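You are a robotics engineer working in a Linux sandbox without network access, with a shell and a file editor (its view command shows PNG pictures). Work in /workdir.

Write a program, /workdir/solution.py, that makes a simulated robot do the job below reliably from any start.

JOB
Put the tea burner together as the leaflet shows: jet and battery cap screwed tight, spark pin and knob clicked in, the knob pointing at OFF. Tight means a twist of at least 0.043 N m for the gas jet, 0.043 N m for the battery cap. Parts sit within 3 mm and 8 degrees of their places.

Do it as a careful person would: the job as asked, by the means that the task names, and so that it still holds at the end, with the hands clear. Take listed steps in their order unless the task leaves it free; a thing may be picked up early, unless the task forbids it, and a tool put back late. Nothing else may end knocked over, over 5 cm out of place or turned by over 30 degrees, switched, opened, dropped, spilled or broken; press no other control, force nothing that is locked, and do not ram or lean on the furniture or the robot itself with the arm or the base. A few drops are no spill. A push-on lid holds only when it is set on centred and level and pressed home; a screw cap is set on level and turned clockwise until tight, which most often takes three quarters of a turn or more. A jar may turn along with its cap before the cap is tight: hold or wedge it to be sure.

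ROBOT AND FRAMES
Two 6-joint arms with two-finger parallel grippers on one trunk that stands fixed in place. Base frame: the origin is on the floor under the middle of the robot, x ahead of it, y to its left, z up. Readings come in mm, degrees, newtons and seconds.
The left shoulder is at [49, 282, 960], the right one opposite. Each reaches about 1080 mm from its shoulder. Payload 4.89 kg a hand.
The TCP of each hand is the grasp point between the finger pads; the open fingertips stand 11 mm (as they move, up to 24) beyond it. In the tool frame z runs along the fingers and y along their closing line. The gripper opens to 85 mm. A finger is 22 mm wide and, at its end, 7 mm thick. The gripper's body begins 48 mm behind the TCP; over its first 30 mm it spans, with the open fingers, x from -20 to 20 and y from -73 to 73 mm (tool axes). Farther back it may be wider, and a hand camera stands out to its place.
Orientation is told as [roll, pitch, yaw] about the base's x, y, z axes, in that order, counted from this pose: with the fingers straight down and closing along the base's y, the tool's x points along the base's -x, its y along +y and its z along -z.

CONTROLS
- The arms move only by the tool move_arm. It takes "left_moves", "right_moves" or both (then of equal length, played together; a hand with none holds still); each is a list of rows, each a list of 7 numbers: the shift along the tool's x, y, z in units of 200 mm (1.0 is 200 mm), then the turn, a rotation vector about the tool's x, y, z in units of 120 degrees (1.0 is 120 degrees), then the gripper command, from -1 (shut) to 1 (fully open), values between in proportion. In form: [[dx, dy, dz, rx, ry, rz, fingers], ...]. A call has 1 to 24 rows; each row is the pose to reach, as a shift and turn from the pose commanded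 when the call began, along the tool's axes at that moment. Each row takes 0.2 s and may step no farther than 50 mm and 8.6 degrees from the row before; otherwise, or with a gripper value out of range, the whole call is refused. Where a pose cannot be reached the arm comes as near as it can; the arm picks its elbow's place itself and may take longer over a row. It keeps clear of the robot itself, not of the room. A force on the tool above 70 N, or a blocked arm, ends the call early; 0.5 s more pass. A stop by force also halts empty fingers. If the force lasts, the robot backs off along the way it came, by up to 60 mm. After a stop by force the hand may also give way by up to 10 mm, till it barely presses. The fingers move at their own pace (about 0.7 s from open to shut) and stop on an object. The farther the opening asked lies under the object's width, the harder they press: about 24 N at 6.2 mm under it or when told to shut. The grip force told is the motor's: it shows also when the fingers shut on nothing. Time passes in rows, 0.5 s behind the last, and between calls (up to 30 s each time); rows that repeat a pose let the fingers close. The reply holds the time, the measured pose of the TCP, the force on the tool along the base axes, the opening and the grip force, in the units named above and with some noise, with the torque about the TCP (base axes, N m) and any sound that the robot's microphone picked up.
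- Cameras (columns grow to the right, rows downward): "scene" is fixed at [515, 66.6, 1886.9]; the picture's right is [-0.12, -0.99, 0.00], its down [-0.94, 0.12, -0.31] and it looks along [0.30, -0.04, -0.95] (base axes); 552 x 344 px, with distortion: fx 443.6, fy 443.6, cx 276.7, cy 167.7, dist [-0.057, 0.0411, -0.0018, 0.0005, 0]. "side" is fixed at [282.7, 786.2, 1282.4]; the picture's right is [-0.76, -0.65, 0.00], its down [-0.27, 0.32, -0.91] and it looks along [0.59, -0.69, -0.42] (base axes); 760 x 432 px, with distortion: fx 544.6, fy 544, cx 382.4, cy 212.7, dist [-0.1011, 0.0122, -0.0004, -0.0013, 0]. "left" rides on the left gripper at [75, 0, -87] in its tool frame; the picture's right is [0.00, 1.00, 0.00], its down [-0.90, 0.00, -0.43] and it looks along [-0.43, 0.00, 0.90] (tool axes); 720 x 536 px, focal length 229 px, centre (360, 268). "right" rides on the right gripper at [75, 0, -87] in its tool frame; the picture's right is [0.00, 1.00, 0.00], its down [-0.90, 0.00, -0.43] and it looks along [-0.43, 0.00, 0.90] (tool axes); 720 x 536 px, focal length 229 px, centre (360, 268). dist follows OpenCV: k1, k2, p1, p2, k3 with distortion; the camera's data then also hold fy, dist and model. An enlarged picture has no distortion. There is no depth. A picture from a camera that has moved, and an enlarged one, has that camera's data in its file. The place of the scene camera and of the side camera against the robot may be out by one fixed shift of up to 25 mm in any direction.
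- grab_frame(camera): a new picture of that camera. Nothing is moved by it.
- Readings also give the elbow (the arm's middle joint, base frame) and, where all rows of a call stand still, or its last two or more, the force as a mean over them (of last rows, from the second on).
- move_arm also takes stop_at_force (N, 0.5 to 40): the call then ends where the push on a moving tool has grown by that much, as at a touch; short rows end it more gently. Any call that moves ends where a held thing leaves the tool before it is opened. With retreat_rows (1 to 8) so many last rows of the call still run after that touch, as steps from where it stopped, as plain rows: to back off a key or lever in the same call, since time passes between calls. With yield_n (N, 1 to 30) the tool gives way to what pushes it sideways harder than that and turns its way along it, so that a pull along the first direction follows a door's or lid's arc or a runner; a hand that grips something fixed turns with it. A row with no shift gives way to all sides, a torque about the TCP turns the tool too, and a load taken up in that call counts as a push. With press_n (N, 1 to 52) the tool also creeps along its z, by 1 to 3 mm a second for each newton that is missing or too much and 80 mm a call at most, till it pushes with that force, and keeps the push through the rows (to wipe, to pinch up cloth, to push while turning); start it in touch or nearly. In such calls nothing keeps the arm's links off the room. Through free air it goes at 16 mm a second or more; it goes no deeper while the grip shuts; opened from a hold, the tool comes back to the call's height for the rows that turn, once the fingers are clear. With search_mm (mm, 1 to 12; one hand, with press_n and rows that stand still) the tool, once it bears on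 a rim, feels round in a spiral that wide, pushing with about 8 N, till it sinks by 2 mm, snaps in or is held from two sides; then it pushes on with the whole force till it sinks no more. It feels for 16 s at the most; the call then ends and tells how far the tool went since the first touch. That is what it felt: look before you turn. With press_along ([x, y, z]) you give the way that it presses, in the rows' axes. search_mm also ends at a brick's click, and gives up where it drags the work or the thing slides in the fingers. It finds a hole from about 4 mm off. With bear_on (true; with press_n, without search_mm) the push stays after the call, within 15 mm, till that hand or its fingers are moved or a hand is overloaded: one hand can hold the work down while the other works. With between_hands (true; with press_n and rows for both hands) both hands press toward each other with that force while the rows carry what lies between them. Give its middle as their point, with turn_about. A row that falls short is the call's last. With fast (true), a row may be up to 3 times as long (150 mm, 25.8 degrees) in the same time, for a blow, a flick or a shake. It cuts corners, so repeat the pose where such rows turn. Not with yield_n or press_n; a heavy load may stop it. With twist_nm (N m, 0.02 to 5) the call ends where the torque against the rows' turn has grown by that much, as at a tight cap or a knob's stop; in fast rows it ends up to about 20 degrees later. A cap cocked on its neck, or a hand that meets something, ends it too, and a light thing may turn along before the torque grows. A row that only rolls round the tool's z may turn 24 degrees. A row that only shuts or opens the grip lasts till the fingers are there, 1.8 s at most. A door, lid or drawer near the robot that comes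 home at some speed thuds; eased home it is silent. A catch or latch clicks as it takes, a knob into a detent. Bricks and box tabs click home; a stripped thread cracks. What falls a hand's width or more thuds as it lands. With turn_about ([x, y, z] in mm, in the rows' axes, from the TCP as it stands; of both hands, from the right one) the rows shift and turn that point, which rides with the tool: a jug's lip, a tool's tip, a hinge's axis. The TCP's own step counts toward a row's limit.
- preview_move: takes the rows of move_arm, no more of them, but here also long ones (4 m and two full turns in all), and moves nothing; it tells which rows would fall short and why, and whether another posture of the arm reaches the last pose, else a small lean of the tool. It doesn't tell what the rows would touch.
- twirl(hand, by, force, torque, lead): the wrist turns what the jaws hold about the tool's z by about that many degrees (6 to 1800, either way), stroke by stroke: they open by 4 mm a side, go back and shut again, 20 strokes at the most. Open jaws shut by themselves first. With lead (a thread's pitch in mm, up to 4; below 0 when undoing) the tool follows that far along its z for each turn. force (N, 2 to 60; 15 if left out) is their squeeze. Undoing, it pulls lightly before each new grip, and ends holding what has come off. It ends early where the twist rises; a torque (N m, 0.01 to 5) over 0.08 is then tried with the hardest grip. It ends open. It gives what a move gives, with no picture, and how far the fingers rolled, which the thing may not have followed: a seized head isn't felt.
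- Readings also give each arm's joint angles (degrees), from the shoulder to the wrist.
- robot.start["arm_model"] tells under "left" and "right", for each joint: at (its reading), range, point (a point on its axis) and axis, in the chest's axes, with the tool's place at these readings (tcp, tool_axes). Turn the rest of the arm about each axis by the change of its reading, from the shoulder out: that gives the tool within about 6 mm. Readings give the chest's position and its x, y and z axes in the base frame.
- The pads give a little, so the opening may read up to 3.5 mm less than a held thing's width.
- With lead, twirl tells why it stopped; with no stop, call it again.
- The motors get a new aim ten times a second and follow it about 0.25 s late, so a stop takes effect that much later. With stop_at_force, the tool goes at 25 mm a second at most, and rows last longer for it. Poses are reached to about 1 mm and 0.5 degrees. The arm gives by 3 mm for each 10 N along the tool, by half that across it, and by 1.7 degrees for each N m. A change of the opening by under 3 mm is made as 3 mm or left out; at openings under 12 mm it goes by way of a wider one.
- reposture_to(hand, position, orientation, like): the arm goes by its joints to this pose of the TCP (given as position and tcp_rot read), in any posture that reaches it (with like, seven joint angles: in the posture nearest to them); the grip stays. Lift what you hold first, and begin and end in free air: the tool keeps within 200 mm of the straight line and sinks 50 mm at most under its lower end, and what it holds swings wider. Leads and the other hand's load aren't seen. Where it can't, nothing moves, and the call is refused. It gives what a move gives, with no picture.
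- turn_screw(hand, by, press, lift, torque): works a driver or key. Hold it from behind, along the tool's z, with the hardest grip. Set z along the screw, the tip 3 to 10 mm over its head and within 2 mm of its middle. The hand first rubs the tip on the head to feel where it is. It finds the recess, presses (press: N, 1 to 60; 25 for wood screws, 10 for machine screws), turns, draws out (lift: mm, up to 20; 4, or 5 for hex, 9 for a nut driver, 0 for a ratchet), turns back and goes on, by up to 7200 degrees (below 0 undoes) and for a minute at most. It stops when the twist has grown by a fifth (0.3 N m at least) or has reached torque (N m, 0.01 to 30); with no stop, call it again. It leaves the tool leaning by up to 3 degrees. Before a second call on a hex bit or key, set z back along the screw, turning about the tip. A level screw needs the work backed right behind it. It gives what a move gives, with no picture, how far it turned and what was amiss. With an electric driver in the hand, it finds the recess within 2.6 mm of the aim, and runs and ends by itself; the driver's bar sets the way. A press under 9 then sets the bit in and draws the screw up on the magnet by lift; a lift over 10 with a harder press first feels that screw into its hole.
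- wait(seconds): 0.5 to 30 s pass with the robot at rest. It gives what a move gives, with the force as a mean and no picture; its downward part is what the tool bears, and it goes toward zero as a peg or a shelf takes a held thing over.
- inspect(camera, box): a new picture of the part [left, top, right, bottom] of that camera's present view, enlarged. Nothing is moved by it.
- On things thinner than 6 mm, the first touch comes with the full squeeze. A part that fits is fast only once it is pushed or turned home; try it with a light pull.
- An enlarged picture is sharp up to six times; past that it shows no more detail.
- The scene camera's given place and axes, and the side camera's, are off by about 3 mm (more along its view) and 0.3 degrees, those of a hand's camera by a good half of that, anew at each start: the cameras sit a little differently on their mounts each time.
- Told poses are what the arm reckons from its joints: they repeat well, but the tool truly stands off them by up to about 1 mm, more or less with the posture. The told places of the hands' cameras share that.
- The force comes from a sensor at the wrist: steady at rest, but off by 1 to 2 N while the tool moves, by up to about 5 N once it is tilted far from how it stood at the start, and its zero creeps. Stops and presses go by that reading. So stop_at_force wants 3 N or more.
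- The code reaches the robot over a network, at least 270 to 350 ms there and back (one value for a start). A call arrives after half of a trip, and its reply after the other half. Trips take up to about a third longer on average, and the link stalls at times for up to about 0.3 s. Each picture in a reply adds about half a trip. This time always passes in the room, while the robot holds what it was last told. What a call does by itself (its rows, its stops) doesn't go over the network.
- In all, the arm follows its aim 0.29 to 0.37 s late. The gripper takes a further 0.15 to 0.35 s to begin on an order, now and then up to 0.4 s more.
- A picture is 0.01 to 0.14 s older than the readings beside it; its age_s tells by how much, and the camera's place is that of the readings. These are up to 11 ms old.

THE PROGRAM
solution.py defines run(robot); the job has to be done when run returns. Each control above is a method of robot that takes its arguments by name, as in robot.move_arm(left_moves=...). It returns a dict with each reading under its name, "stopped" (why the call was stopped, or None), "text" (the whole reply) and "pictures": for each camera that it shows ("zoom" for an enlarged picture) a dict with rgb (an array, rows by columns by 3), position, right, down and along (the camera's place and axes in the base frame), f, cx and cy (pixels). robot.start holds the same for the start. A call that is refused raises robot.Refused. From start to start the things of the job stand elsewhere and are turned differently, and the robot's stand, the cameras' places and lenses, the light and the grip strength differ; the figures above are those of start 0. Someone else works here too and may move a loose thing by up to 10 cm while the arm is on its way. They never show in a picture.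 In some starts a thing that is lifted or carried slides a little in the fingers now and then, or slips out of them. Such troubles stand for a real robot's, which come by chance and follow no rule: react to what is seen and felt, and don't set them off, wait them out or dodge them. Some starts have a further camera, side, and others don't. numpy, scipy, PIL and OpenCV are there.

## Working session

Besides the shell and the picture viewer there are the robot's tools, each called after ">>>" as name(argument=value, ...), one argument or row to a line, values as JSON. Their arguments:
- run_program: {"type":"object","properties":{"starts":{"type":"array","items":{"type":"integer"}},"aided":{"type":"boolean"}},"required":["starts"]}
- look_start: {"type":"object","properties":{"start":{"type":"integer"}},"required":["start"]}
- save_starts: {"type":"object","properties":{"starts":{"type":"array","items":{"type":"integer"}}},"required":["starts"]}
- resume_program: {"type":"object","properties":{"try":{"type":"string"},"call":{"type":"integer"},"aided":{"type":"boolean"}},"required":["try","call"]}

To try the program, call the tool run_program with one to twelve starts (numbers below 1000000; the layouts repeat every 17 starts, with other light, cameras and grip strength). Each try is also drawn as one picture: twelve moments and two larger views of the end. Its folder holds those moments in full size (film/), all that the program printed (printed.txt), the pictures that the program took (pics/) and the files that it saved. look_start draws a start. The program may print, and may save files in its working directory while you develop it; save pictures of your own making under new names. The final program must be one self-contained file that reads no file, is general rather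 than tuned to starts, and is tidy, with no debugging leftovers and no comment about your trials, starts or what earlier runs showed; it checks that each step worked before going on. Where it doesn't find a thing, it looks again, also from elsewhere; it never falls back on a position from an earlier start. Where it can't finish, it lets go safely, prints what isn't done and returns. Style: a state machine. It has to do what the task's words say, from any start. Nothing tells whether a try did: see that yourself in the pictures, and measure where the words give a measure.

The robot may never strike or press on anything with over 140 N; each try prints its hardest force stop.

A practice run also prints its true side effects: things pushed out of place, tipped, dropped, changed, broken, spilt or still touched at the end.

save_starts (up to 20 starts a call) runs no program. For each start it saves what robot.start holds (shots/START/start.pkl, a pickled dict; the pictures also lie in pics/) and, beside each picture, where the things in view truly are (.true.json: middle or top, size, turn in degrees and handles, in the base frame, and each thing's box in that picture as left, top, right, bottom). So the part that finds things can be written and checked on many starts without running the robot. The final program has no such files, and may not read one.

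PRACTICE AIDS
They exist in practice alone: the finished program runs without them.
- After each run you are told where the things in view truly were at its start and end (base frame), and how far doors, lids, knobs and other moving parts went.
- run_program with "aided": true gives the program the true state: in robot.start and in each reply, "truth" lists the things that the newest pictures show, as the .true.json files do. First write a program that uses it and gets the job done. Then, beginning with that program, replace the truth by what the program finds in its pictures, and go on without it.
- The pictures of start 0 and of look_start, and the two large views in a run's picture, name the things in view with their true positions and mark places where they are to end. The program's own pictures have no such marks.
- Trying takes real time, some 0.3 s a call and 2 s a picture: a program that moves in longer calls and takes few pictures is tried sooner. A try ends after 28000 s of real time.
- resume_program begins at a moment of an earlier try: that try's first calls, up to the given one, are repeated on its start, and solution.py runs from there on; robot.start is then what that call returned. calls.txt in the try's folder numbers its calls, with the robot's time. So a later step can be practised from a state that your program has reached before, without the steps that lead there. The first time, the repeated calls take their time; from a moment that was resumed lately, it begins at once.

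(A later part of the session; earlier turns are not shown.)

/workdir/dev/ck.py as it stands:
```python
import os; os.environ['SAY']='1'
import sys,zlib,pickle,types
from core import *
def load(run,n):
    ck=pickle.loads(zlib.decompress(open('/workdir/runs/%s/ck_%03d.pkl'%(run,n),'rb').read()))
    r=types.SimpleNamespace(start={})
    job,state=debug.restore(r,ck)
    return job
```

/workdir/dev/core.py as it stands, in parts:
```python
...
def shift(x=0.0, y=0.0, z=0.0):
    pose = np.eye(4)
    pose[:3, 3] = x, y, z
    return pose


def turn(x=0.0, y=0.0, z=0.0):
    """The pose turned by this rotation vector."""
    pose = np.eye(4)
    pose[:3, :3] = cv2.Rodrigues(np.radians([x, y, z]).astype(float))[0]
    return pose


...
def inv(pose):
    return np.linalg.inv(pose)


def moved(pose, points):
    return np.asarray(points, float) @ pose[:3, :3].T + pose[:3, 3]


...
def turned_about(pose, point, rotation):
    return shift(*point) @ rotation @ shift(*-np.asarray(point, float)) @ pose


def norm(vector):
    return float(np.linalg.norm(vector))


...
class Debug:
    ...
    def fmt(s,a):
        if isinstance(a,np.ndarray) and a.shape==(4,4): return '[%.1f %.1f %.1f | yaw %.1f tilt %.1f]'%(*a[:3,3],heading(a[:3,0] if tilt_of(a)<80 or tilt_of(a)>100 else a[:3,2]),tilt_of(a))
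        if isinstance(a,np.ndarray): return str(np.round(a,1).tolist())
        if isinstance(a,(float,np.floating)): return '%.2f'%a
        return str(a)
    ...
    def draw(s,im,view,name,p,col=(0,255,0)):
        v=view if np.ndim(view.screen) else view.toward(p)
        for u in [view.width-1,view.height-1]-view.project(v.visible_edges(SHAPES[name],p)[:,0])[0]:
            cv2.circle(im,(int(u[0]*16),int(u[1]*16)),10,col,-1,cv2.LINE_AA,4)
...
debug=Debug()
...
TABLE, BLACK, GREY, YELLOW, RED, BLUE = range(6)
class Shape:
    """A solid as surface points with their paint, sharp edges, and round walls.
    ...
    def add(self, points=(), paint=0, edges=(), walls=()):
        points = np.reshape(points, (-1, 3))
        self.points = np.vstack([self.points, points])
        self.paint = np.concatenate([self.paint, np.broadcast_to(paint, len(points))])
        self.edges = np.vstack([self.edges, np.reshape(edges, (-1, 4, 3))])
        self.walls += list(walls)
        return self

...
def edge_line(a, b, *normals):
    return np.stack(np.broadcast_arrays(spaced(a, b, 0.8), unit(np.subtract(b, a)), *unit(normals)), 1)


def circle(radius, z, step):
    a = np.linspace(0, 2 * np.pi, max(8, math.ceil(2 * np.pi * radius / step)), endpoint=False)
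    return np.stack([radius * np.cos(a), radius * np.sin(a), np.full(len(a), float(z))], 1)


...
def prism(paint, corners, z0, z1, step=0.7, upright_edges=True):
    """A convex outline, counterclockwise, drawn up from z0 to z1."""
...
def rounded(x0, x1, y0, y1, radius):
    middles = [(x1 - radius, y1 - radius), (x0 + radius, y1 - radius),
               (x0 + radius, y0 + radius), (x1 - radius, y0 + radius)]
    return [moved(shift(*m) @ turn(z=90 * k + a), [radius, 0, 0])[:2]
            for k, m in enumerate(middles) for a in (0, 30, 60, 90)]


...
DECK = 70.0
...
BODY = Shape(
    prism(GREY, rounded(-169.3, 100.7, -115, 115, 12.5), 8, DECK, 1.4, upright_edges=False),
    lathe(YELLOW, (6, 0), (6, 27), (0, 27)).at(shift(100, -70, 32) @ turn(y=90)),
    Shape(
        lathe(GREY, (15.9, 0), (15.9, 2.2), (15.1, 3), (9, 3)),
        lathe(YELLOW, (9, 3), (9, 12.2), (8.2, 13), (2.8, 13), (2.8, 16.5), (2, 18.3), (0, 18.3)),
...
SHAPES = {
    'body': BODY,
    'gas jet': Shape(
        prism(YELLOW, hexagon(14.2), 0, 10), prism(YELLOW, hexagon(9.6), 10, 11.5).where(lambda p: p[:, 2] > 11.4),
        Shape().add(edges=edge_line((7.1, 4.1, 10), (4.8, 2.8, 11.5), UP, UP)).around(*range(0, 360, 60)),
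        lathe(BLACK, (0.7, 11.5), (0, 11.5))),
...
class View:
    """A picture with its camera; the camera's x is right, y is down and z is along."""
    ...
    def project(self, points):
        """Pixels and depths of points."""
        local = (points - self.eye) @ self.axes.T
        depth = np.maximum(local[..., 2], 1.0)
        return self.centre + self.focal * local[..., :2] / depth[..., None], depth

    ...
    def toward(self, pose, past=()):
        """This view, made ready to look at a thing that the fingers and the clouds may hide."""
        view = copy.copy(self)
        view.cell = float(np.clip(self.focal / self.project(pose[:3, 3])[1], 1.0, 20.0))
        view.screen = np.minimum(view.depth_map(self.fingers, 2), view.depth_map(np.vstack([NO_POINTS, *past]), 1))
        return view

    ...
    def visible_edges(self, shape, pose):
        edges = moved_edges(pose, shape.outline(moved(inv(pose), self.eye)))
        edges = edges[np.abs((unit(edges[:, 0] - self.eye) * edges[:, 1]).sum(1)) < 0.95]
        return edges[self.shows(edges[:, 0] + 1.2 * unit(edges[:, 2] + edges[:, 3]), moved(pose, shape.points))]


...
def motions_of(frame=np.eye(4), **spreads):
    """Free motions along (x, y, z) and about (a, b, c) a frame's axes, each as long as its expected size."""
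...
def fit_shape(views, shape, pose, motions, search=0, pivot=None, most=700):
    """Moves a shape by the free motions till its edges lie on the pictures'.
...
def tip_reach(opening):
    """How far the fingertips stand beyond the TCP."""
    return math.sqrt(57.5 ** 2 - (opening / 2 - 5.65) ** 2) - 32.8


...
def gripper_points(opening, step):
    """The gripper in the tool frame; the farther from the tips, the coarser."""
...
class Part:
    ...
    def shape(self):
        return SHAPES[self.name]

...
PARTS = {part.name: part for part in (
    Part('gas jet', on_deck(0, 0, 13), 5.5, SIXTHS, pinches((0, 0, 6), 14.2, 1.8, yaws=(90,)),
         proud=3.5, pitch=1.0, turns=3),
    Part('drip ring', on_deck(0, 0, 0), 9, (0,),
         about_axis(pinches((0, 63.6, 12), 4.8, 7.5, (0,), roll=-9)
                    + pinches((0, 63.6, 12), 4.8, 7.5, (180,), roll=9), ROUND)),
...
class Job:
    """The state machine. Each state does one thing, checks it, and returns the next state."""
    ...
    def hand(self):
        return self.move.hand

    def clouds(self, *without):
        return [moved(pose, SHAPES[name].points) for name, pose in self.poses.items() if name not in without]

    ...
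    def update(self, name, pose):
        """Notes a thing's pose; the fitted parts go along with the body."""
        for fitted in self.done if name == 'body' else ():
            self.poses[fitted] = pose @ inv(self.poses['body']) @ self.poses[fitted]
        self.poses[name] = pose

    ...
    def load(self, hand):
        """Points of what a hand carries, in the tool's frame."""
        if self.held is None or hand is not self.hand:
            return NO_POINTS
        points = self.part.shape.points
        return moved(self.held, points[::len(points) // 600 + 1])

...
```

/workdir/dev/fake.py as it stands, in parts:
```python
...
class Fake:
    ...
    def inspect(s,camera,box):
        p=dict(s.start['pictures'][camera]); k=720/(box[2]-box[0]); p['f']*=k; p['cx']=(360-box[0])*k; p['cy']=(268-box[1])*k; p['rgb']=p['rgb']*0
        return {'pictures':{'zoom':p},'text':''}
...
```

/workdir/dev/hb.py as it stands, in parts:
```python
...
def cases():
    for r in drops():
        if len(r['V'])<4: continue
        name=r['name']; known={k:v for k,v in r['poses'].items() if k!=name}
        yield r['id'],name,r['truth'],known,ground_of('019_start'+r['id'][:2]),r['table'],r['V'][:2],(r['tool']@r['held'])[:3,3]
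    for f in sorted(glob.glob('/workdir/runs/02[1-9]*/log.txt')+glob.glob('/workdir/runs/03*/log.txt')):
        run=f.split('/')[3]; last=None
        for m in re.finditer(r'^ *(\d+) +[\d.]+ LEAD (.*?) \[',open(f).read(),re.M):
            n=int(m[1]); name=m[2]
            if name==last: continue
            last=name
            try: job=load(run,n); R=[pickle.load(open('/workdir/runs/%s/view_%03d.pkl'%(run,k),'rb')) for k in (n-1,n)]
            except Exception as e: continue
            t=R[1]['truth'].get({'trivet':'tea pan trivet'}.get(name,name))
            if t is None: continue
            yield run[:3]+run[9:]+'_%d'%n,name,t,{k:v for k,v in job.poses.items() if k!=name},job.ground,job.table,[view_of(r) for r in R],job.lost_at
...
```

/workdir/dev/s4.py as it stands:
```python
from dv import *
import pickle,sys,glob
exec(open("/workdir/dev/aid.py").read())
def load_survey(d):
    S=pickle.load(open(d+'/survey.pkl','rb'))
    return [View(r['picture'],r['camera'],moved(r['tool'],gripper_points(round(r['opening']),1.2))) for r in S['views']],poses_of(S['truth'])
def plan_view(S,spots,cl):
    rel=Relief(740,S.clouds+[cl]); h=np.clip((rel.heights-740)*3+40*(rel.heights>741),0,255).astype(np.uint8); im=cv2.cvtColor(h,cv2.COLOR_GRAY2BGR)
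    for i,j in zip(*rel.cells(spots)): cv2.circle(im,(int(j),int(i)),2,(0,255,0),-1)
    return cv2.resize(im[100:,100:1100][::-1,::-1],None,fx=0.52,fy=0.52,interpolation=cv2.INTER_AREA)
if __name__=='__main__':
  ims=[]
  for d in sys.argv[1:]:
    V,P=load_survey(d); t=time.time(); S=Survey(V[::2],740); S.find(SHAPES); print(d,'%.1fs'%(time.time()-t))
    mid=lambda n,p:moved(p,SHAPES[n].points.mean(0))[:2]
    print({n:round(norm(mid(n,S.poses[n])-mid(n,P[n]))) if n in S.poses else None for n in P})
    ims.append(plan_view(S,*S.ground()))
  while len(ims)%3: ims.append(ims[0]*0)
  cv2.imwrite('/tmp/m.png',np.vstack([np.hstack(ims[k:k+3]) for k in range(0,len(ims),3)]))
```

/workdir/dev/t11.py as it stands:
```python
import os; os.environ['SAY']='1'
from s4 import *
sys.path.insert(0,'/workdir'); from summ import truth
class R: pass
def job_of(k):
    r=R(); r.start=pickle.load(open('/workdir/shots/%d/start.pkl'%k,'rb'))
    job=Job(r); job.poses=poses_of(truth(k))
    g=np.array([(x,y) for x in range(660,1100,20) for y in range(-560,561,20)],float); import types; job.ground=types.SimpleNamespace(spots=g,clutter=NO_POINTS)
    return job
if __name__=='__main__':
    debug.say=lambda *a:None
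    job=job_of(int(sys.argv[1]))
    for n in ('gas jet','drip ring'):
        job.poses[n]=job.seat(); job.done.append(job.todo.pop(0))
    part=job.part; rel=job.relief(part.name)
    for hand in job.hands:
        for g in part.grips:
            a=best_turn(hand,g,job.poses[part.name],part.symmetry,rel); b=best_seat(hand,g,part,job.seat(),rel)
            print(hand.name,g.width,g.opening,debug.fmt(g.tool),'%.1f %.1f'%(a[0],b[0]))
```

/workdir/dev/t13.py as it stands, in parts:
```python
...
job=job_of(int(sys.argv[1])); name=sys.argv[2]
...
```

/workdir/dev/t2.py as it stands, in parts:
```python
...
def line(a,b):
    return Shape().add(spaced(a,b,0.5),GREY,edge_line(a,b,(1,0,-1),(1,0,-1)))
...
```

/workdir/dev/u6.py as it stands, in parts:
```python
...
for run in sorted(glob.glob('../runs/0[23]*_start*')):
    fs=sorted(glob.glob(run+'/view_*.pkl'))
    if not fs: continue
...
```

```bash
cd /workdir/dev; python lg.py 033_start201 218 245 -v | cut -c1-220 | grep -v "^[0-9]* [a-z ]* \[0"; cat > ../solution.py <<'E'
def run(robot):
    s=robot.start
    print(s['text'][:1500])
    r=robot.inspect(camera='right',box=[270,200,450,334])
    r=robot.grab_frame(camera='scene')
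    for t in r['truth']:
        if t['name'] in('battery','tea burner body','gas knob'): print({k:t[k] for k in ('name','centre','yaw','tilt','foot_top_z')})
E
```

```text
218 > r 15 {stop_at_force: 5} [743.2 -238.3 868.5] [0.2 -25.6 1.1] F [0.3 1.6 1.1] T [-0.16 -0.12 -0.06] w 12.10 29.10 stopped in row 6 : touchs line as far along as the tool got
218 LOWERED True height 9.73 off [1.0 0.2]
219 > r 3 {press_n: 8 search_mm: 4 } [743.9 -237.7 859.8] [0.2 -26.0 1.0] F [-0.5 -0.6 2.0] T [0.0 0.03 0.04] w 12.10 29.90 went: [1.1 0.5 -8.7] | stopped in row 3 : it sank and bears again or is held from two sides; the
219 SEARCHED height 1.07 off [2.0 0.8]
220 > r 15 {stop_at_force: 20} [744.4 -238.5 858.3] [0.3 -26.7 1.0] F [0.4 0.4 1.1] T [-0.06 -0.03 -0.01] w 12.10 29.70 heard: snap | stopped in row 11 : touchs line as far along as the tool got
220 PRESSED height -0.35 snap
221 > r 1  [744.5 -238.5 858.4] [0.3 -26.0 1.0] F [0.2 0.5 0.4] T [-0.1 0.06 -0.02] w 27.90 0.10
222 > r 2  [745.2 -238.4 902.9] [0.3 -25.3 1.0] F [-0.2 0.4 0.0] T [-0.08 -0.01 -0.01] w 27.90 0.00
223 CHECK gas knob [750.6 -238.3 817.7 y 1.0 t 0.1] 0.88 moved [2.4 0.2 -0.2] turn [0.1 0.0 -0.4]
224 preview every row is in reach
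224 PLAN battery 0.00 right final w 14.20 30.20 pick [682.1 -25.9 805.8 y -165.0 t 180.0] spare 186 roll 6 place [745.3 -113.5 847.8 y -163.6 t 180.0] spare 165 roll -2
225 > r 5 {fast: True} [681.3 -25.4 848.4] [0.1 0.6 15.0] F [0.4 0.1 -0.5] T [-0.03 0.06 0.0] w 30.70 0.00
226 SEEN battery [681.5 -26.0 739.4 y 0.0 t 0.0] 0.83 moved [-0.6 -0.1 0.0] turn [0.0 0.0 0.0]
227 > r 1 {stop_at_force: 8} [681.6 -25.4 805.9] [-0.1 -0.1 15.0] F [-0.5 1.3 0.4] T [-0.21 -0.06 0.03] w 30.70 0.00
228 > r 1  [681.6 -25.3 806.1] [-0.1 -0.1 15.0] F [-0.2 1.2 0.5] T [-0.18 -0.02 0.02] w 13.90 30.00
229 > r 9  [746.4 -113.5 900.3] [-0.1 0.1 16.4] F [-0.4 0.8 0.2] T [-0.14 -0.05 0.01] w 13.90 29.50
230 HELD battery [746.7 -114.0 833.3 y 16.4 t 0.7] 0.86 moved [0.7 -0.3 -0.3] turn [-0.5 -0.4 0.0]
231 WIDE body [880.8 -175.1 739.8 y 1.3 t 0.0] 0.62 moved [1.1 0.1 0.5] turn [0.0 0.0 -0.0]
231 MATE body [881.1 -175.0 739.6 y 1.4 t 0.0] 0.72 moved [0.3 0.1 0.3] turn [0.0 0.0 0.1]
232 > r 1  [745.8 -113.4 893.3] [0.6 -0.1 16.4] F [0.1 1.0 0.4] T [-0.17 0.02 0.03] w 13.90 30.10
233 > r 24 {stop_at_force: 5} [746.5 -113.0 848.3] [0.6 -0.1 16.4] F [0.4 0.7 0.4] T [-0.09 0.0 0.02] w 13.90 29.70 stopped in row 23 : touchs line as far along as the tool got
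233 LOWERED True height -0.09 off [0.2 0.6]
234 > r 1  [746.5 -113.1 848.3] [0.6 -0.1 16.4] F [0.0 0.3 0.1] T [-0.07 0.01 0.01] w 30.70 0.00
235 > r 2  [746.3 -113.4 893.5] [0.6 -0.1 16.4] F [0.2 0.2 0.0] T [-0.07 0.04 0.0] w 30.70 0.10
236 CHECK battery [745.8 -112.6 781.4 y 16.4 t 1.0] 0.93 moved [-0.8 0.7 0.0] turn [0.7 0.8 0.0]
237 > r 10 {fast: True} [419.7 -599.6 999.9] [-0.1 0.5 -30.1] F [0.3 1.5 0.1] T [-0.23 0.03 0.01] w 85.20 0.10
238 preview every row is in reach
238 PLAN battery cap 3.30 left final w 30 46 pick [870.8 -8.9 774.3 y 120.0 t 174.0] spare 29 roll 41 place [746.1 -115.2 848.3 y -103.6 t 174.0] spare 35 roll -107
239 > l 15 {fast: True} [869.6 -10.3 808.2] [-0.1 -5.9 -60.1] F [0.2 0.3 0.6] T [-0.02 0.04 0.0] w 45.90 0.00
240 SEEN battery cap [870.1 -11.6 739.4 y 0.0 t 0.0] 0.80 moved [-1.7 -0.9 0.0] turn [0.0 0.0 0.0]
241 > l 1 {stop_at_force: 8} [869.7 -9.2 774.7] [-0.1 -6.0 -60.1] F [0.3 0.9 0.0] T [-0.12 0.04 -0.02] w 45.90 0.00
242 > l 1  [869.6 -9.1 774.6] [-0.1 -6.0 -60.1] F [0.3 0.8 0.2] T [-0.12 0.05 -0.02] w 29.40 29.90
243 > l 23  [746.0 -115.0 870.3] [-0.2 -6.2 76.3] F [0.0 0.2 -0.5] T [-0.04 0.0 -0.01] w 29.40 29.40
244 HELD battery cap [746.7 -112.4 835.0 y 76.3 t 0.5] 0.87 moved [0.0 0.2 -0.1] turn [0.3 0.2 -0.0]
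245 WIDE body [880.3 -172.7 739.8 y 1.5 t 0.0] 0.58 moved [-0.8 2.3 0.4] turn [0.0 0.0 0.1]
245 MATE body [880.6 -172.8 739.7 y 1.6 t 0.0] 0.75 moved [0.3 -0.1 0.3] turn [0.0 0.0 0.1]
```

>>> resume_program(
  try="032_start201",
  call=232,
  aided=true,
)

```text
start 201: the program ran to its end; ended at 508 s after 2 calls; force stops 0; side effects: stove cell is still touched; picture: runs/034_start201/film.png
truly, at the start (base frame, mm): tea burner body middle [859.0, -174.0, 785.0], turned -89.0 degrees; drip ring middle [1018.0, -501.0, 748.0], turned -138.0 degrees; burner cup middle [816.0, -350.0, 756.0], turned -134.0 degrees; flame ring middle [692.0, -495.0, 748.0], turned -143.0 degrees; burner cap middle [829.0, -445.0, 746.0], turned -94.0 degrees; pan support middle [927.0, 235.0, 772.0], turned -82.0 degrees; tea pan trivet middle [697.0, 191.0, 750.0], turned -93.0 degrees; knob collar middle [794.0, -564.0, 744.0], turned -28.0 degrees; battery middle [681.0, -25.0, 765.0], turned 43.0 degrees; gas jet middle [692.0, -424.0, 746.0], turned 103.0 degrees; spark pin middle [852.0, 57.0, 745.0], turned 158.0 degrees; gas knob middle [984.0, -13.0, 753.0], turned 41.0 degrees; battery cap middle [871.0, -10.0, 752.0], turned -176.0 degrees; parts block middle [799.0, 79.0, 751.0], turned -106.0 degrees
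truly, at the end (base frame, mm): tea burner body middle [858.0, -175.0, 785.0], turned -89.0 degrees; drip ring middle [881.0, -174.0, 818.0], turned -89.0 degrees; burner cup middle [881.0, -174.0, 830.0], turned -73.0 degrees; flame ring middle [881.0, -173.0, 848.0], turned -75.0 degrees; burner cap middle [881.0, -173.0, 856.0], turned -77.0 degrees; pan support middle [881.0, -174.0, 842.0], turned -88.0 degrees; tea pan trivet middle [881.0, -174.0, 877.0], turned -178.0 degrees; knob collar middle [749.0, -237.0, 814.0], turned -12.0 degrees; battery middle [753.0, -111.0, 847.0], turned 44.0 degrees; gas jet middle [881.0, -174.0, 829.0], turned -134.0 degrees; gas knob middle [749.0, -237.0, 832.0], turned -89.0 degrees; battery cap middle [871.0, -10.0, 752.0], turned -176.0 degrees; parts block middle [764.0, 84.0, 751.0], turned -106.0 degrees; leaflet middle [1140.0, -76.0, 873.0], turned -88.0 degrees
time: 506.4
left_position: [418.4, 597.9, 999.3]
left_tcp_rot: [-0.1, 0.0, 30.2]
left_wrist_force: [0.0, 0.1, -0.1]
left_torque: [-0.02, 0.0, -0.01]
left_grip_width: 85.2
left_gripper_force: 0.1
left_joint angles: [-46.0, -12.5, 0.0, 122.4, 109.9, 89.9, -15.8]
left_elbow: [1.3, 349.1, 1374.9]
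right_position: [753.6, -111.6, 888.1]
right_tcp_rot: [-1.1, 1.1, 16.7]
right_wrist_force: [-0.1, 0.2, 1.4]
right_torque: [-0.01, -0.05, 0.02]
right_grip_width: 13.9
right_gripper_force: 29.9
right_joint angles: [14.2, 42.4, 0.0, 68.8, 110.2, 91.1, -2.5]
right_elbow: [336.0, -343.0, 1273.9]
right joints allow a turn about the tool's z of: [170.0, -170.0]
chest position: [-0.0, -0.1, 960.0]
chest axes: [[1.0, 0.0, 0.0], [0.0, 1.0, 0.0], [0.0, 0.0, 1.0]]
stopped in row 5 (right hand): the force on the tool changed by as much as was asked; the commanded pose now lies on the row's line, as far along as the tool got
{'name': 'tea burner body', 'centre': [858.0, -175.0, 785.0], 'yaw': -89.0, 'tilt': 0, 'foot_top_z': [740.0, 830.0]}
{'name': 'battery', 'centre': [753.0, -111.0, 847.0], 'yaw': 44.0, 'tilt': 1, 'foot_top_z': [822.0, 872.0]}
{'name': 'gas knob', 'centre': [749.0, -237.0, 832.0], 'yaw': -89.0, 'tilt': 0, 'foot_top_z': [819.0, 845.0]}
```

>>> save_starts(
  starts=[201,208],
)

```text
shots/201: start.pkl, pics/000_scene.true.json, pics/000_right.true.json, pics/000_left.true.json, pics/000_side.true.json
shots/208: start.pkl, pics/000_scene.true.json, pics/000_right.true.json, pics/000_left.true.json, pics/000_side.true.json
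```

```bash
cd /workdir/dev; cat > u7.py <<'E'
from t11 import *
import json
r=R(); r.start=pickle.load(open('/workdir/shots/201/start.pkl','rb')); job=Job(r); hand=job.hands[1]
def cam(p):
    c=shift(*p['position']); c[:3,:3]=Rotation.from_matrix(np.transpose([p['right'],p['down'],p['along']])).as_matrix(); return c
told=inv(hand.pose)@cam(r.start['pictures']['right'])
def view_of(n,opening=13.9):
    p=json.load(open('/workdir/runs/032_start201/pics/%03d_zoom.json'%n)); p['rgb']=cv2.imread('/workdir/runs/032_start201/pics/%03d_zoom.png'%n)[...,::-1]
    tool=cam(p)@inv(told)
    return View(p,tool@hand.mount,moved(tool,gripper_points(round(opening),1.2))),tool
part=PARTS['battery']; grip=part.grips[0]
if __name__=='__main__':
  ims=[]
  for n in (267,274,281):
    view,tool=view_of(n); expected=tool@inv(grip.tool); print(n,debug.fmt(tool),debug.fmt(expected))
    pinch=moved(tool,[0,0,tip_reach(14.2)-5]); close=view.toward(expected)
    a,sa=fit_shape([close],part.shape,expected,motions_of(expected,x=1.5,b=3,z=0.5,y=0.4,a=2,c=2),2,pinch)
    b,sb=fit_shape([close],part.shape,expected,motions_of(tool,x=9,z=9,b=16,y=0.5,a=3,c=3),3,pinch)
    print('  firm',debug.fmt(a),sa,'\n  slid',debug.fmt(b),sb)
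    B=shift(881,-174,739.5)@turn(z=1.3)
    im=np.ascontiguousarray(view.rgb[::-1,::-1,::-1]); debug.draw(im,view,'battery',a); debug.draw(im,view,'battery',b,(0,0,255))
    focus=B@part.seat; past=[moved(a,part.shape.points)]+[moved(B@p.seat,p.shape.points) for k,p in list(PARTS.items())[:10]]
    for v,reach in ((view_of(n+1)[0],8),(view,2)):
        B,s=fit_shape([v.toward(focus,past)],BODY,B,motions_of(x=reach,y=reach,c=reach/5,z=0.3),2,focus[:3,3]); print('  body',debug.fmt(B),s,debug.fmt(B@part.seat))
    debug.draw(im,view,'body',B,(255,255,0)); ims.append(im)
  cv2.imwrite('/tmp/m.png',np.hstack(ims[:2]))
E
python u7.py
```

```text
  0   0.0 calibrated left [76.5, 0.6, -88.6] 0.83
  0   0.0 calibrated right [73.8, -0.5, -85.0] 0.82
267 [747.7 -113.9 900.9 | yaw -163.8 tilt 179.8] [747.7 -113.7 834.5 | yaw 16.2 tilt 0.2]
  firm [748.1 -112.8 834.2 | yaw 16.2 tilt 1.5] 0.8429288171159027 
  slid [749.3 -112.4 830.7 | yaw 16.2 tilt 1.3] 0.8660987154429652
  body [887.8 -175.1 739.8 | yaw 1.2 tilt 0.0] 0.4768192701775279 [753.5 -112.9 781.8 | yaw 1.2 tilt 0.0]
  body [887.7 -175.0 739.8 | yaw 1.3 tilt 0.0] 0.4273431727605765 [753.3 -113.0 781.8 | yaw 1.3 tilt 0.0]
274 [753.0 -111.9 896.9 | yaw -163.3 tilt 178.9] [752.4 -112.9 830.5 | yaw 16.7 tilt 1.1]
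  firm [755.8 -112.4 830.5 | yaw 16.8 tilt 1.9] 0.8860368303550222 
  slid [756.2 -112.3 829.5 | yaw 16.7 tilt 1.6] 0.8810066620735447
  body [880.0 -175.1 739.9 | yaw 1.2 tilt 0.0] 0.5728655902740365 [745.7 -112.9 781.9 | yaw 1.2 tilt 0.0]
  body [881.1 -174.2 740.1 | yaw 1.7 tilt 0.0] 0.7132249298557899 [746.2 -113.1 782.1 | yaw 1.7 tilt 0.0]
281 [752.8 -113.6 896.8 | yaw -179.4 tilt 178.1] [750.6 -113.1 830.5 | yaw 0.6 tilt 1.9]
  firm [754.0 -113.0 830.6 | yaw 0.5 tilt 3.6] 0.5343799671842328 
  slid [753.1 -113.0 831.9 | yaw 0.6 tilt 2.3] 0.8806141704353556
  body [880.0 -175.1 739.9 | yaw 1.2 tilt 0.0] 0.5341324328517992 [745.6 -112.9 781.9 | yaw 1.2 tilt 0.0]
  body [881.0 -175.0 740.0 | yaw 1.3 tilt 0.0] 0.8227044603552046 [746.6 -113.0 782.0 | yaw 1.3 tilt 0.0]
```

```bash
cd /workdir/dev; cat > u8.py <<'E'
from u7 import *
view,tool=view_of(268); B0=shift(881,-174,739.5)@turn(z=1.3)
past=[moved(tool@inv(grip.tool),part.shape.points)]+[moved(B0@p.seat,p.shape.points) for k,p in list(PARTS.items())[:10]]
focus=B0@part.seat; v=view.toward(focus,past); ims=[]
for reach in (8,1.5):
    B,s=fit_shape([v],BODY,B0,motions_of(x=reach,y=reach,c=reach/5,z=0.3),2,focus[:3,3]); print(debug.fmt(B),s)
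    im=cv2.resize(np.ascontiguousarray(view.rgb[::-1,::-1,::-1]),None,fx=2.2,fy=2.2,interpolation=cv2.INTER_CUBIC)
    for u in ([view.width-1,view.height-1]-view.project(v.visible_edges(BODY,B)[::3,0])[0]+.5)*2.2-.5: cv2.circle(im,(int(u[0]*16),int(u[1]*16)),14,(0,255,0),-1,cv2.LINE_AA,4)
    ims.append(im[250:1000,600:1400])
cv2.imwrite('/tmp/m.png',np.hstack(ims))
E
python u8.py
```

```text
  0   0.0 calibrated left [76.5, 0.6, -88.6] 0.83
  0   0.0 calibrated right [73.8, -0.5, -85.0] 0.82
[880.0 -175.2 739.9 | yaw 1.2 tilt 0.0] 0.6059657878816797
[880.0 -175.2 739.9 | yaw 1.2 tilt 0.0] 0.6087274812301241
```

View /tmp/m.png

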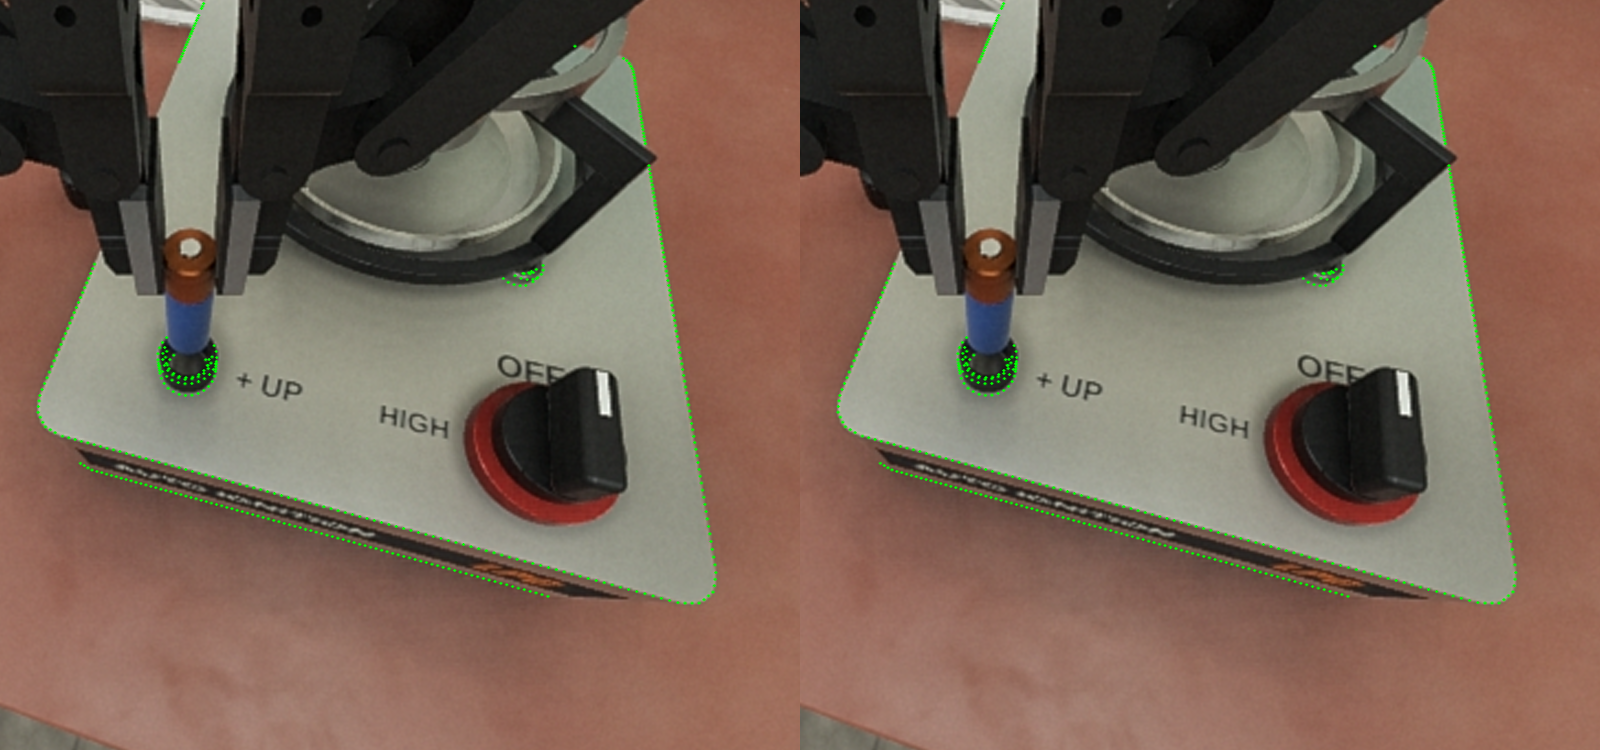

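```bash
cd /workdir/dev; cat > u9.py <<'E'
from ck import *
import glob
debug.say=lambda *a:None
def view_from(r):
    p=dict(r['picture']); p['rgb']=cv2.imdecode(p['rgb'],1)
    return View(p,r['camera'],moved(r['tool'],gripper_points(round(r['opening']),1.2)))
def sights(pat):
    for run in sorted(glob.glob('/workdir/runs/'+pat)):
        for f in sorted(glob.glob(run+'/view_*.pkl')):
            r=pickle.load(open(f,'rb')); n=r['n']
            if not any(x[0]=='held' for x in r['fits']): continue
            try: w=pickle.load(open(run+'/view_%03d.pkl'%(n+1),'rb')); job=load(run.split('/')[-1],n-1)
            except Exception as e: continue
            if not any(x[0]=='wide' for x in w['fits']): continue
            yield run.split('/')[-1],n,job,r,w
if __name__=='__main__':
    ims=[]
    for run,n,job,r,w in sights('03[013]_*'):
        if job.todo[0] not in('battery','knob collar'): continue
        B=[x for x in r['fits'] if x[0]=='mate'][0][2]; v=view_from(w)
        if moved(inv(B),v.eye)[0]>-200: continue
        Y,Z=np.meshgrid(np.arange(125,-125,-0.2),np.arange(80,-5,-0.2))
        px=v.project(moved(B,np.stack([0*Y-169.3,Y,Z],-1)))[0].astype(np.float32)
        im=cv2.remap(v.rgb[...,::-1].copy(),px[...,0],px[...,1],cv2.INTER_CUBIC)
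        for z in range(0,80,10): cv2.line(im,(0,(80-z)*5),(25,(80-z)*5),(0,255,0)); cv2.putText(im,str(z),(28,(80-z)*5+4),0,.4,(0,255,0))
        for y in range(-120,121,10): cv2.line(im,((125-y)*5,0),((125-y)*5,15),(0,255,0)); cv2.putText(im,str(y),((125-y)*5-10,28),0,.35,(0,255,0))
        ims.append(im); print(run,n,moved(inv(B),v.eye).round())
    ims=ims[::max(1,len(ims)//3)][:3]; cv2.imwrite('/tmp/m.png',np.vstack(ims))
E
python u9.py
```

```text
030_start22 373 [-208.  -81.  201.]
030_start22 415 [-206.   43.  247.]
030_start31 169 [-208.  -60.  201.]
030_start31 227 [-206.   46.  248.]
030_start39 225 [-202.  -79.  199.]
030_start39 268 [-204.   45.  246.]
030_start65 206 [-207.  -59.  206.]
030_start65 245 [-208.   45.  252.]
031_start22 182 [-205.  -81.  203.]
031_start22 223 [-208.   45.  248.]
031_start49 162 [-205.  -78.  199.]
031_start50 198 [-205.  -80.  200.]
031_start51 194 [-203.  -81.  200.]
031_start51 223 [-206.   83.  246.]
033_start201 178 [-207.  -62.  200.]
033_start201 230 [-204.   45.  246.]
033_start208 200 [-207.  -81.  205.]
033_start208 237 [-201.   84.  243.]
```

View /tmp/m.png

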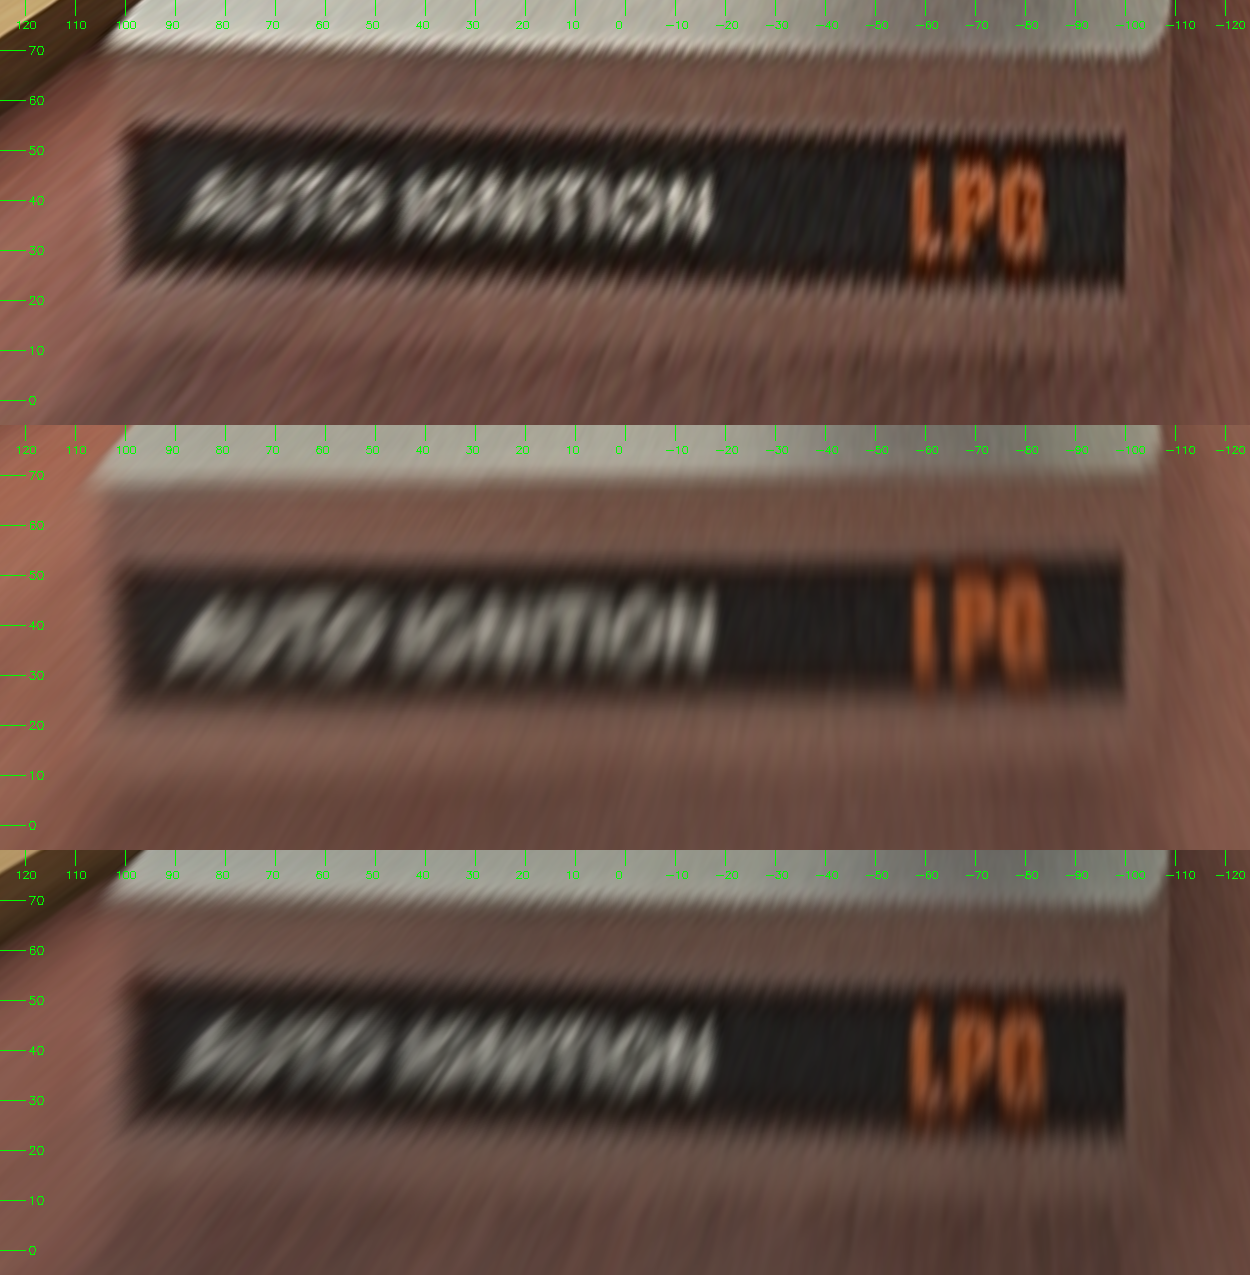

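```bash
cd /workdir/dev; cat > u10.py <<'E'
from u9 import *
import core,time
OLD=SHAPES['body']
shell=prism(GREY, rounded(-169.3, 100.7, -115, 115, 12.5), 8, DECK, 1.4, upright_edges=False)
def variant(label,bottom):
    s=Shape(OLD)
    if not bottom: s.edges=s.edges[np.abs(s.edges[:,0,2]-8)>0.01]
    if label:
        c=[(-169.3,y,z) for y,z in ((-100,24),(100,24),(100,54),(-100,54))]
        for a,b in zip(c,c[1:]+c[:1]): s.add(edges=edge_line(a,b,(-1,0,0),(-1,0,0)))
    return s
V={'old':OLD,'lab':variant(1,1),'lab-bot':variant(1,0),'-bot':variant(0,0)}
out=[]; k=int(sys.argv[1]); rng=np.random.default_rng(k)
for i,(run,n,job,r,w) in enumerate(sights('0[23]*_*')):
    if i%2!=k or int(run[:3])<23: continue
    part=PARTS[job.todo[0]]; wide=view_from(w); close=view_from(r)
    held=[x for x in r['fits'] if x[0] in('held','slid')][-1][2]
    ref=[x for x in w['fits']+r['fits'] if x[1]=='body'][-1][2].copy(); ref[2,3]=job.poses['body'][2,3]
    job.update('body',ref); past=job.clouds('body')+[moved(held,part.shape.points)]; focus=ref@part.seat
    vw,vc=wide.toward(focus,past),close.toward(focus,past)
    for size in (1,6):
        a=rng.uniform(0,6.28); prior=turned_about(shift(size*np.cos(a),size*np.sin(a))@ref,focus[:3,3],turn(z=rng.uniform(-1,1)*size/5)); res={}
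        for name,S in V.items():
            B,s=fit_shape([vw],S,prior,motions_of(x=8,y=8,c=1.6,z=.3),2,focus[:3,3]); e=(B@part.seat-focus)[:2,3]
            res[name]=(norm(e),s)
        out.append((run,n,part.name,size,res))
pickle.dump(out,open('/tmp/tr%d.pkl'%k,'wb'))
E
(timeout 560 python u10.py 0 & timeout 560 python u10.py 1; wait); cat > u11.py <<'E'
import pickle,numpy as np
O=sum((pickle.load(open('/tmp/tr%d.pkl'%k,'rb')) for k in(0,1)),[]); print(len(O))
for name in O[0][4]:
    for size in (1,6):
        e=np.array([o[4][name] for o in O if o[3]==size]); print(name,size,'>2.5:',(e[:,0]>2.5).sum(),'>4:',(e[:,0]>4).sum(),'med %.2f p90 %.2f'%tuple(np.percentile(e[:,0],[50,90])),'score p1 %.2f med %.2f'%tuple(np.percentile(e[:,1],[1,50])))
for o in O:
    if max(v[0] for v in o[4].values())>3: print(o[:4],{k:'%.1f/%.2f'%v for k,v in o[4].items()})
E
python u11.py
```

```text
644
old 1 >2.5: 7 >4: 5 med 0.37 p90 0.93 score p1 0.40 med 0.59
old 6 >2.5: 7 >4: 2 med 0.38 p90 1.07 score p1 0.34 med 0.59
lab 1 >2.5: 4 >4: 1 med 0.37 p90 0.86 score p1 0.40 med 0.60
lab 6 >2.5: 8 >4: 1 med 0.38 p90 1.01 score p1 0.34 med 0.60
lab-bot 1 >2.5: 3 >4: 1 med 0.38 p90 0.83 score p1 0.41 med 0.61
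lab-bot 6 >2.5: 4 >4: 0 med 0.38 p90 0.92 score p1 0.41 med 0.61
-bot 1 >2.5: 6 >4: 3 med 0.38 p90 0.86 score p1 0.41 med 0.61
-bot 6 >2.5: 17 >4: 8 med 0.40 p90 1.13 score p1 0.40 med 0.61
('023_start28', 186, 'battery', 1) {'old': '5.6/0.36', 'lab': '6.6/0.37', 'lab-bot': '6.8/0.39', '-bot': '6.1/0.47'}
('023_start29', 175, 'battery', 6) {'old': '0.5/0.56', 'lab': '0.5/0.59', 'lab-bot': '0.5/0.68', '-bot': '8.1/0.46'}
('023_start30', 166, 'knob collar', 6) {'old': '0.3/0.60', 'lab': '3.5/0.33', 'lab-bot': '0.5/0.71', '-bot': '1.0/0.30'}
('023_start30', 194, 'battery', 6) {'old': '0.9/0.48', 'lab': '0.6/0.36', 'lab-bot': '0.8/0.58', '-bot': '4.4/0.44'}
('023_start32', 188, 'battery', 1) {'old': '9.1/0.48', 'lab': '0.6/0.52', 'lab-bot': '0.6/0.60', '-bot': '0.6/0.67'}
('023_start43', 176, 'knob collar', 6) {'old': '0.3/0.69', 'lab': '2.2/0.67', 'lab-bot': '0.3/0.78', '-bot': '3.6/0.45'}
('023_start43', 205, 'battery', 6) {'old': '0.4/0.60', 'lab': '0.2/0.43', 'lab-bot': '0.4/0.73', '-bot': '3.3/0.57'}
('023_start48', 156, 'knob collar', 6) {'old': '0.3/0.53', 'lab': '0.2/0.62', 'lab-bot': '0.3/0.69', '-bot': '4.3/0.51'}
('023_start48', 207, 'battery', 1) {'old': '0.4/0.57', 'lab': '0.4/0.58', 'lab-bot': '0.4/0.64', '-bot': '6.7/0.44'}
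('028_start53', 305, 'gas knob', 6) {'old': '3.8/0.42', 'lab': '3.8/0.42', 'lab-bot': '3.8/0.42', '-bot': '3.8/0.42'}
('028_start57', 279, 'knob collar', 6) {'old': '0.3/0.56', 'lab': '0.3/0.64', 'lab-bot': '0.4/0.71', '-bot': '4.6/0.49'}
('029_start62', 343, 'battery', 1) {'old': '8.3/0.39', 'lab': '1.5/0.33', 'lab-bot': '0.8/0.47', '-bot': '0.8/0.53'}
('029_start62', 343, 'battery', 6) {'old': '0.8/0.41', 'lab': '0.7/0.41', 'lab-bot': '0.8/0.47', '-bot': '5.5/0.40'}
('030_start39', 253, 'gas knob', 1) {'old': '3.5/0.48', 'lab': '3.4/0.57', 'lab-bot': '3.3/0.62', '-bot': '3.2/0.54'}
('030_start39', 253, 'gas knob', 6) {'old': '3.5/0.48', 'lab': '3.5/0.57', 'lab-bot': '3.4/0.62', '-bot': '3.2/0.53'}
('031_start49', 176, 'gas knob', 1) {'old': '5.6/0.40', 'lab': '0.3/0.51', 'lab-bot': '0.3/0.58', '-bot': '0.4/0.60'}
('033_start208', 200, 'knob collar', 6) {'old': '0.2/0.54', 'lab': '0.2/0.63', 'lab-bot': '0.3/0.70', '-bot': '4.3/0.49'}
('023_start28', 171, 'gas knob', 1) {'old': '1.4/0.44', 'lab': '1.4/0.52', 'lab-bot': '0.4/0.61', '-bot': '4.4/0.36'}
('028_start53', 339, 'battery', 6) {'old': '0.5/0.42', 'lab': '2.0/0.39', 'lab-bot': '0.5/0.57', '-bot': '3.4/0.41'}
('029_start62', 328, 'gas knob', 1) {'old': '5.9/0.42', 'lab': '1.4/0.53', 'lab-bot': '1.9/0.58', '-bot': '2.3/0.57'}
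('029_start65', 308, 'battery', 6) {'old': '3.3/0.40', 'lab': '0.2/0.52', 'lab-bot': '0.2/0.59', '-bot': '3.3/0.49'}
('030_start22', 373, 'knob collar', 6) {'old': '3.4/0.38', 'lab': '0.3/0.62', 'lab-bot': '0.4/0.71', '-bot': '0.5/0.64'}
('030_start22', 415, 'battery', 6) {'old': '0.3/0.68', 'lab': '0.3/0.72', 'lab-bot': '0.3/0.76', '-bot': '3.2/0.59'}
('030_start31', 227, 'battery', 6) {'old': '0.4/0.62', 'lab': '0.4/0.66', 'lab-bot': '0.4/0.71', '-bot': '3.3/0.56'}
('030_start39', 225, 'knob collar', 6) {'old': '2.1/0.33', 'lab': '3.8/0.32', 'lab-bot': '0.4/0.68', '-bot': '0.4/0.65'}
('030_start65', 206, 'knob collar', 6) {'old': '0.3/0.50', 'lab': '0.3/0.56', 'lab-bot': '0.2/0.63', '-bot': '4.1/0.47'}
('030_start65', 245, 'battery', 6) {'old': '9.0/0.40', 'lab': '3.1/0.45', 'lab-bot': '3.2/0.44', '-bot': '0.4/0.63'}
('031_start50', 227, 'battery', 1) {'old': '0.6/0.54', 'lab': '0.6/0.53', 'lab-bot': '0.6/0.61', '-bot': '3.3/0.49'}
('031_start51', 194, 'knob collar', 6) {'old': '2.3/0.33', 'lab': '0.3/0.61', 'lab-bot': '0.4/0.70', '-bot': '4.2/0.47'}
('031_start51', 223, 'battery', 6) {'old': '12.2/0.43', 'lab': '8.9/0.32', 'lab-bot': '0.5/0.52', '-bot': '0.6/0.59'}
```

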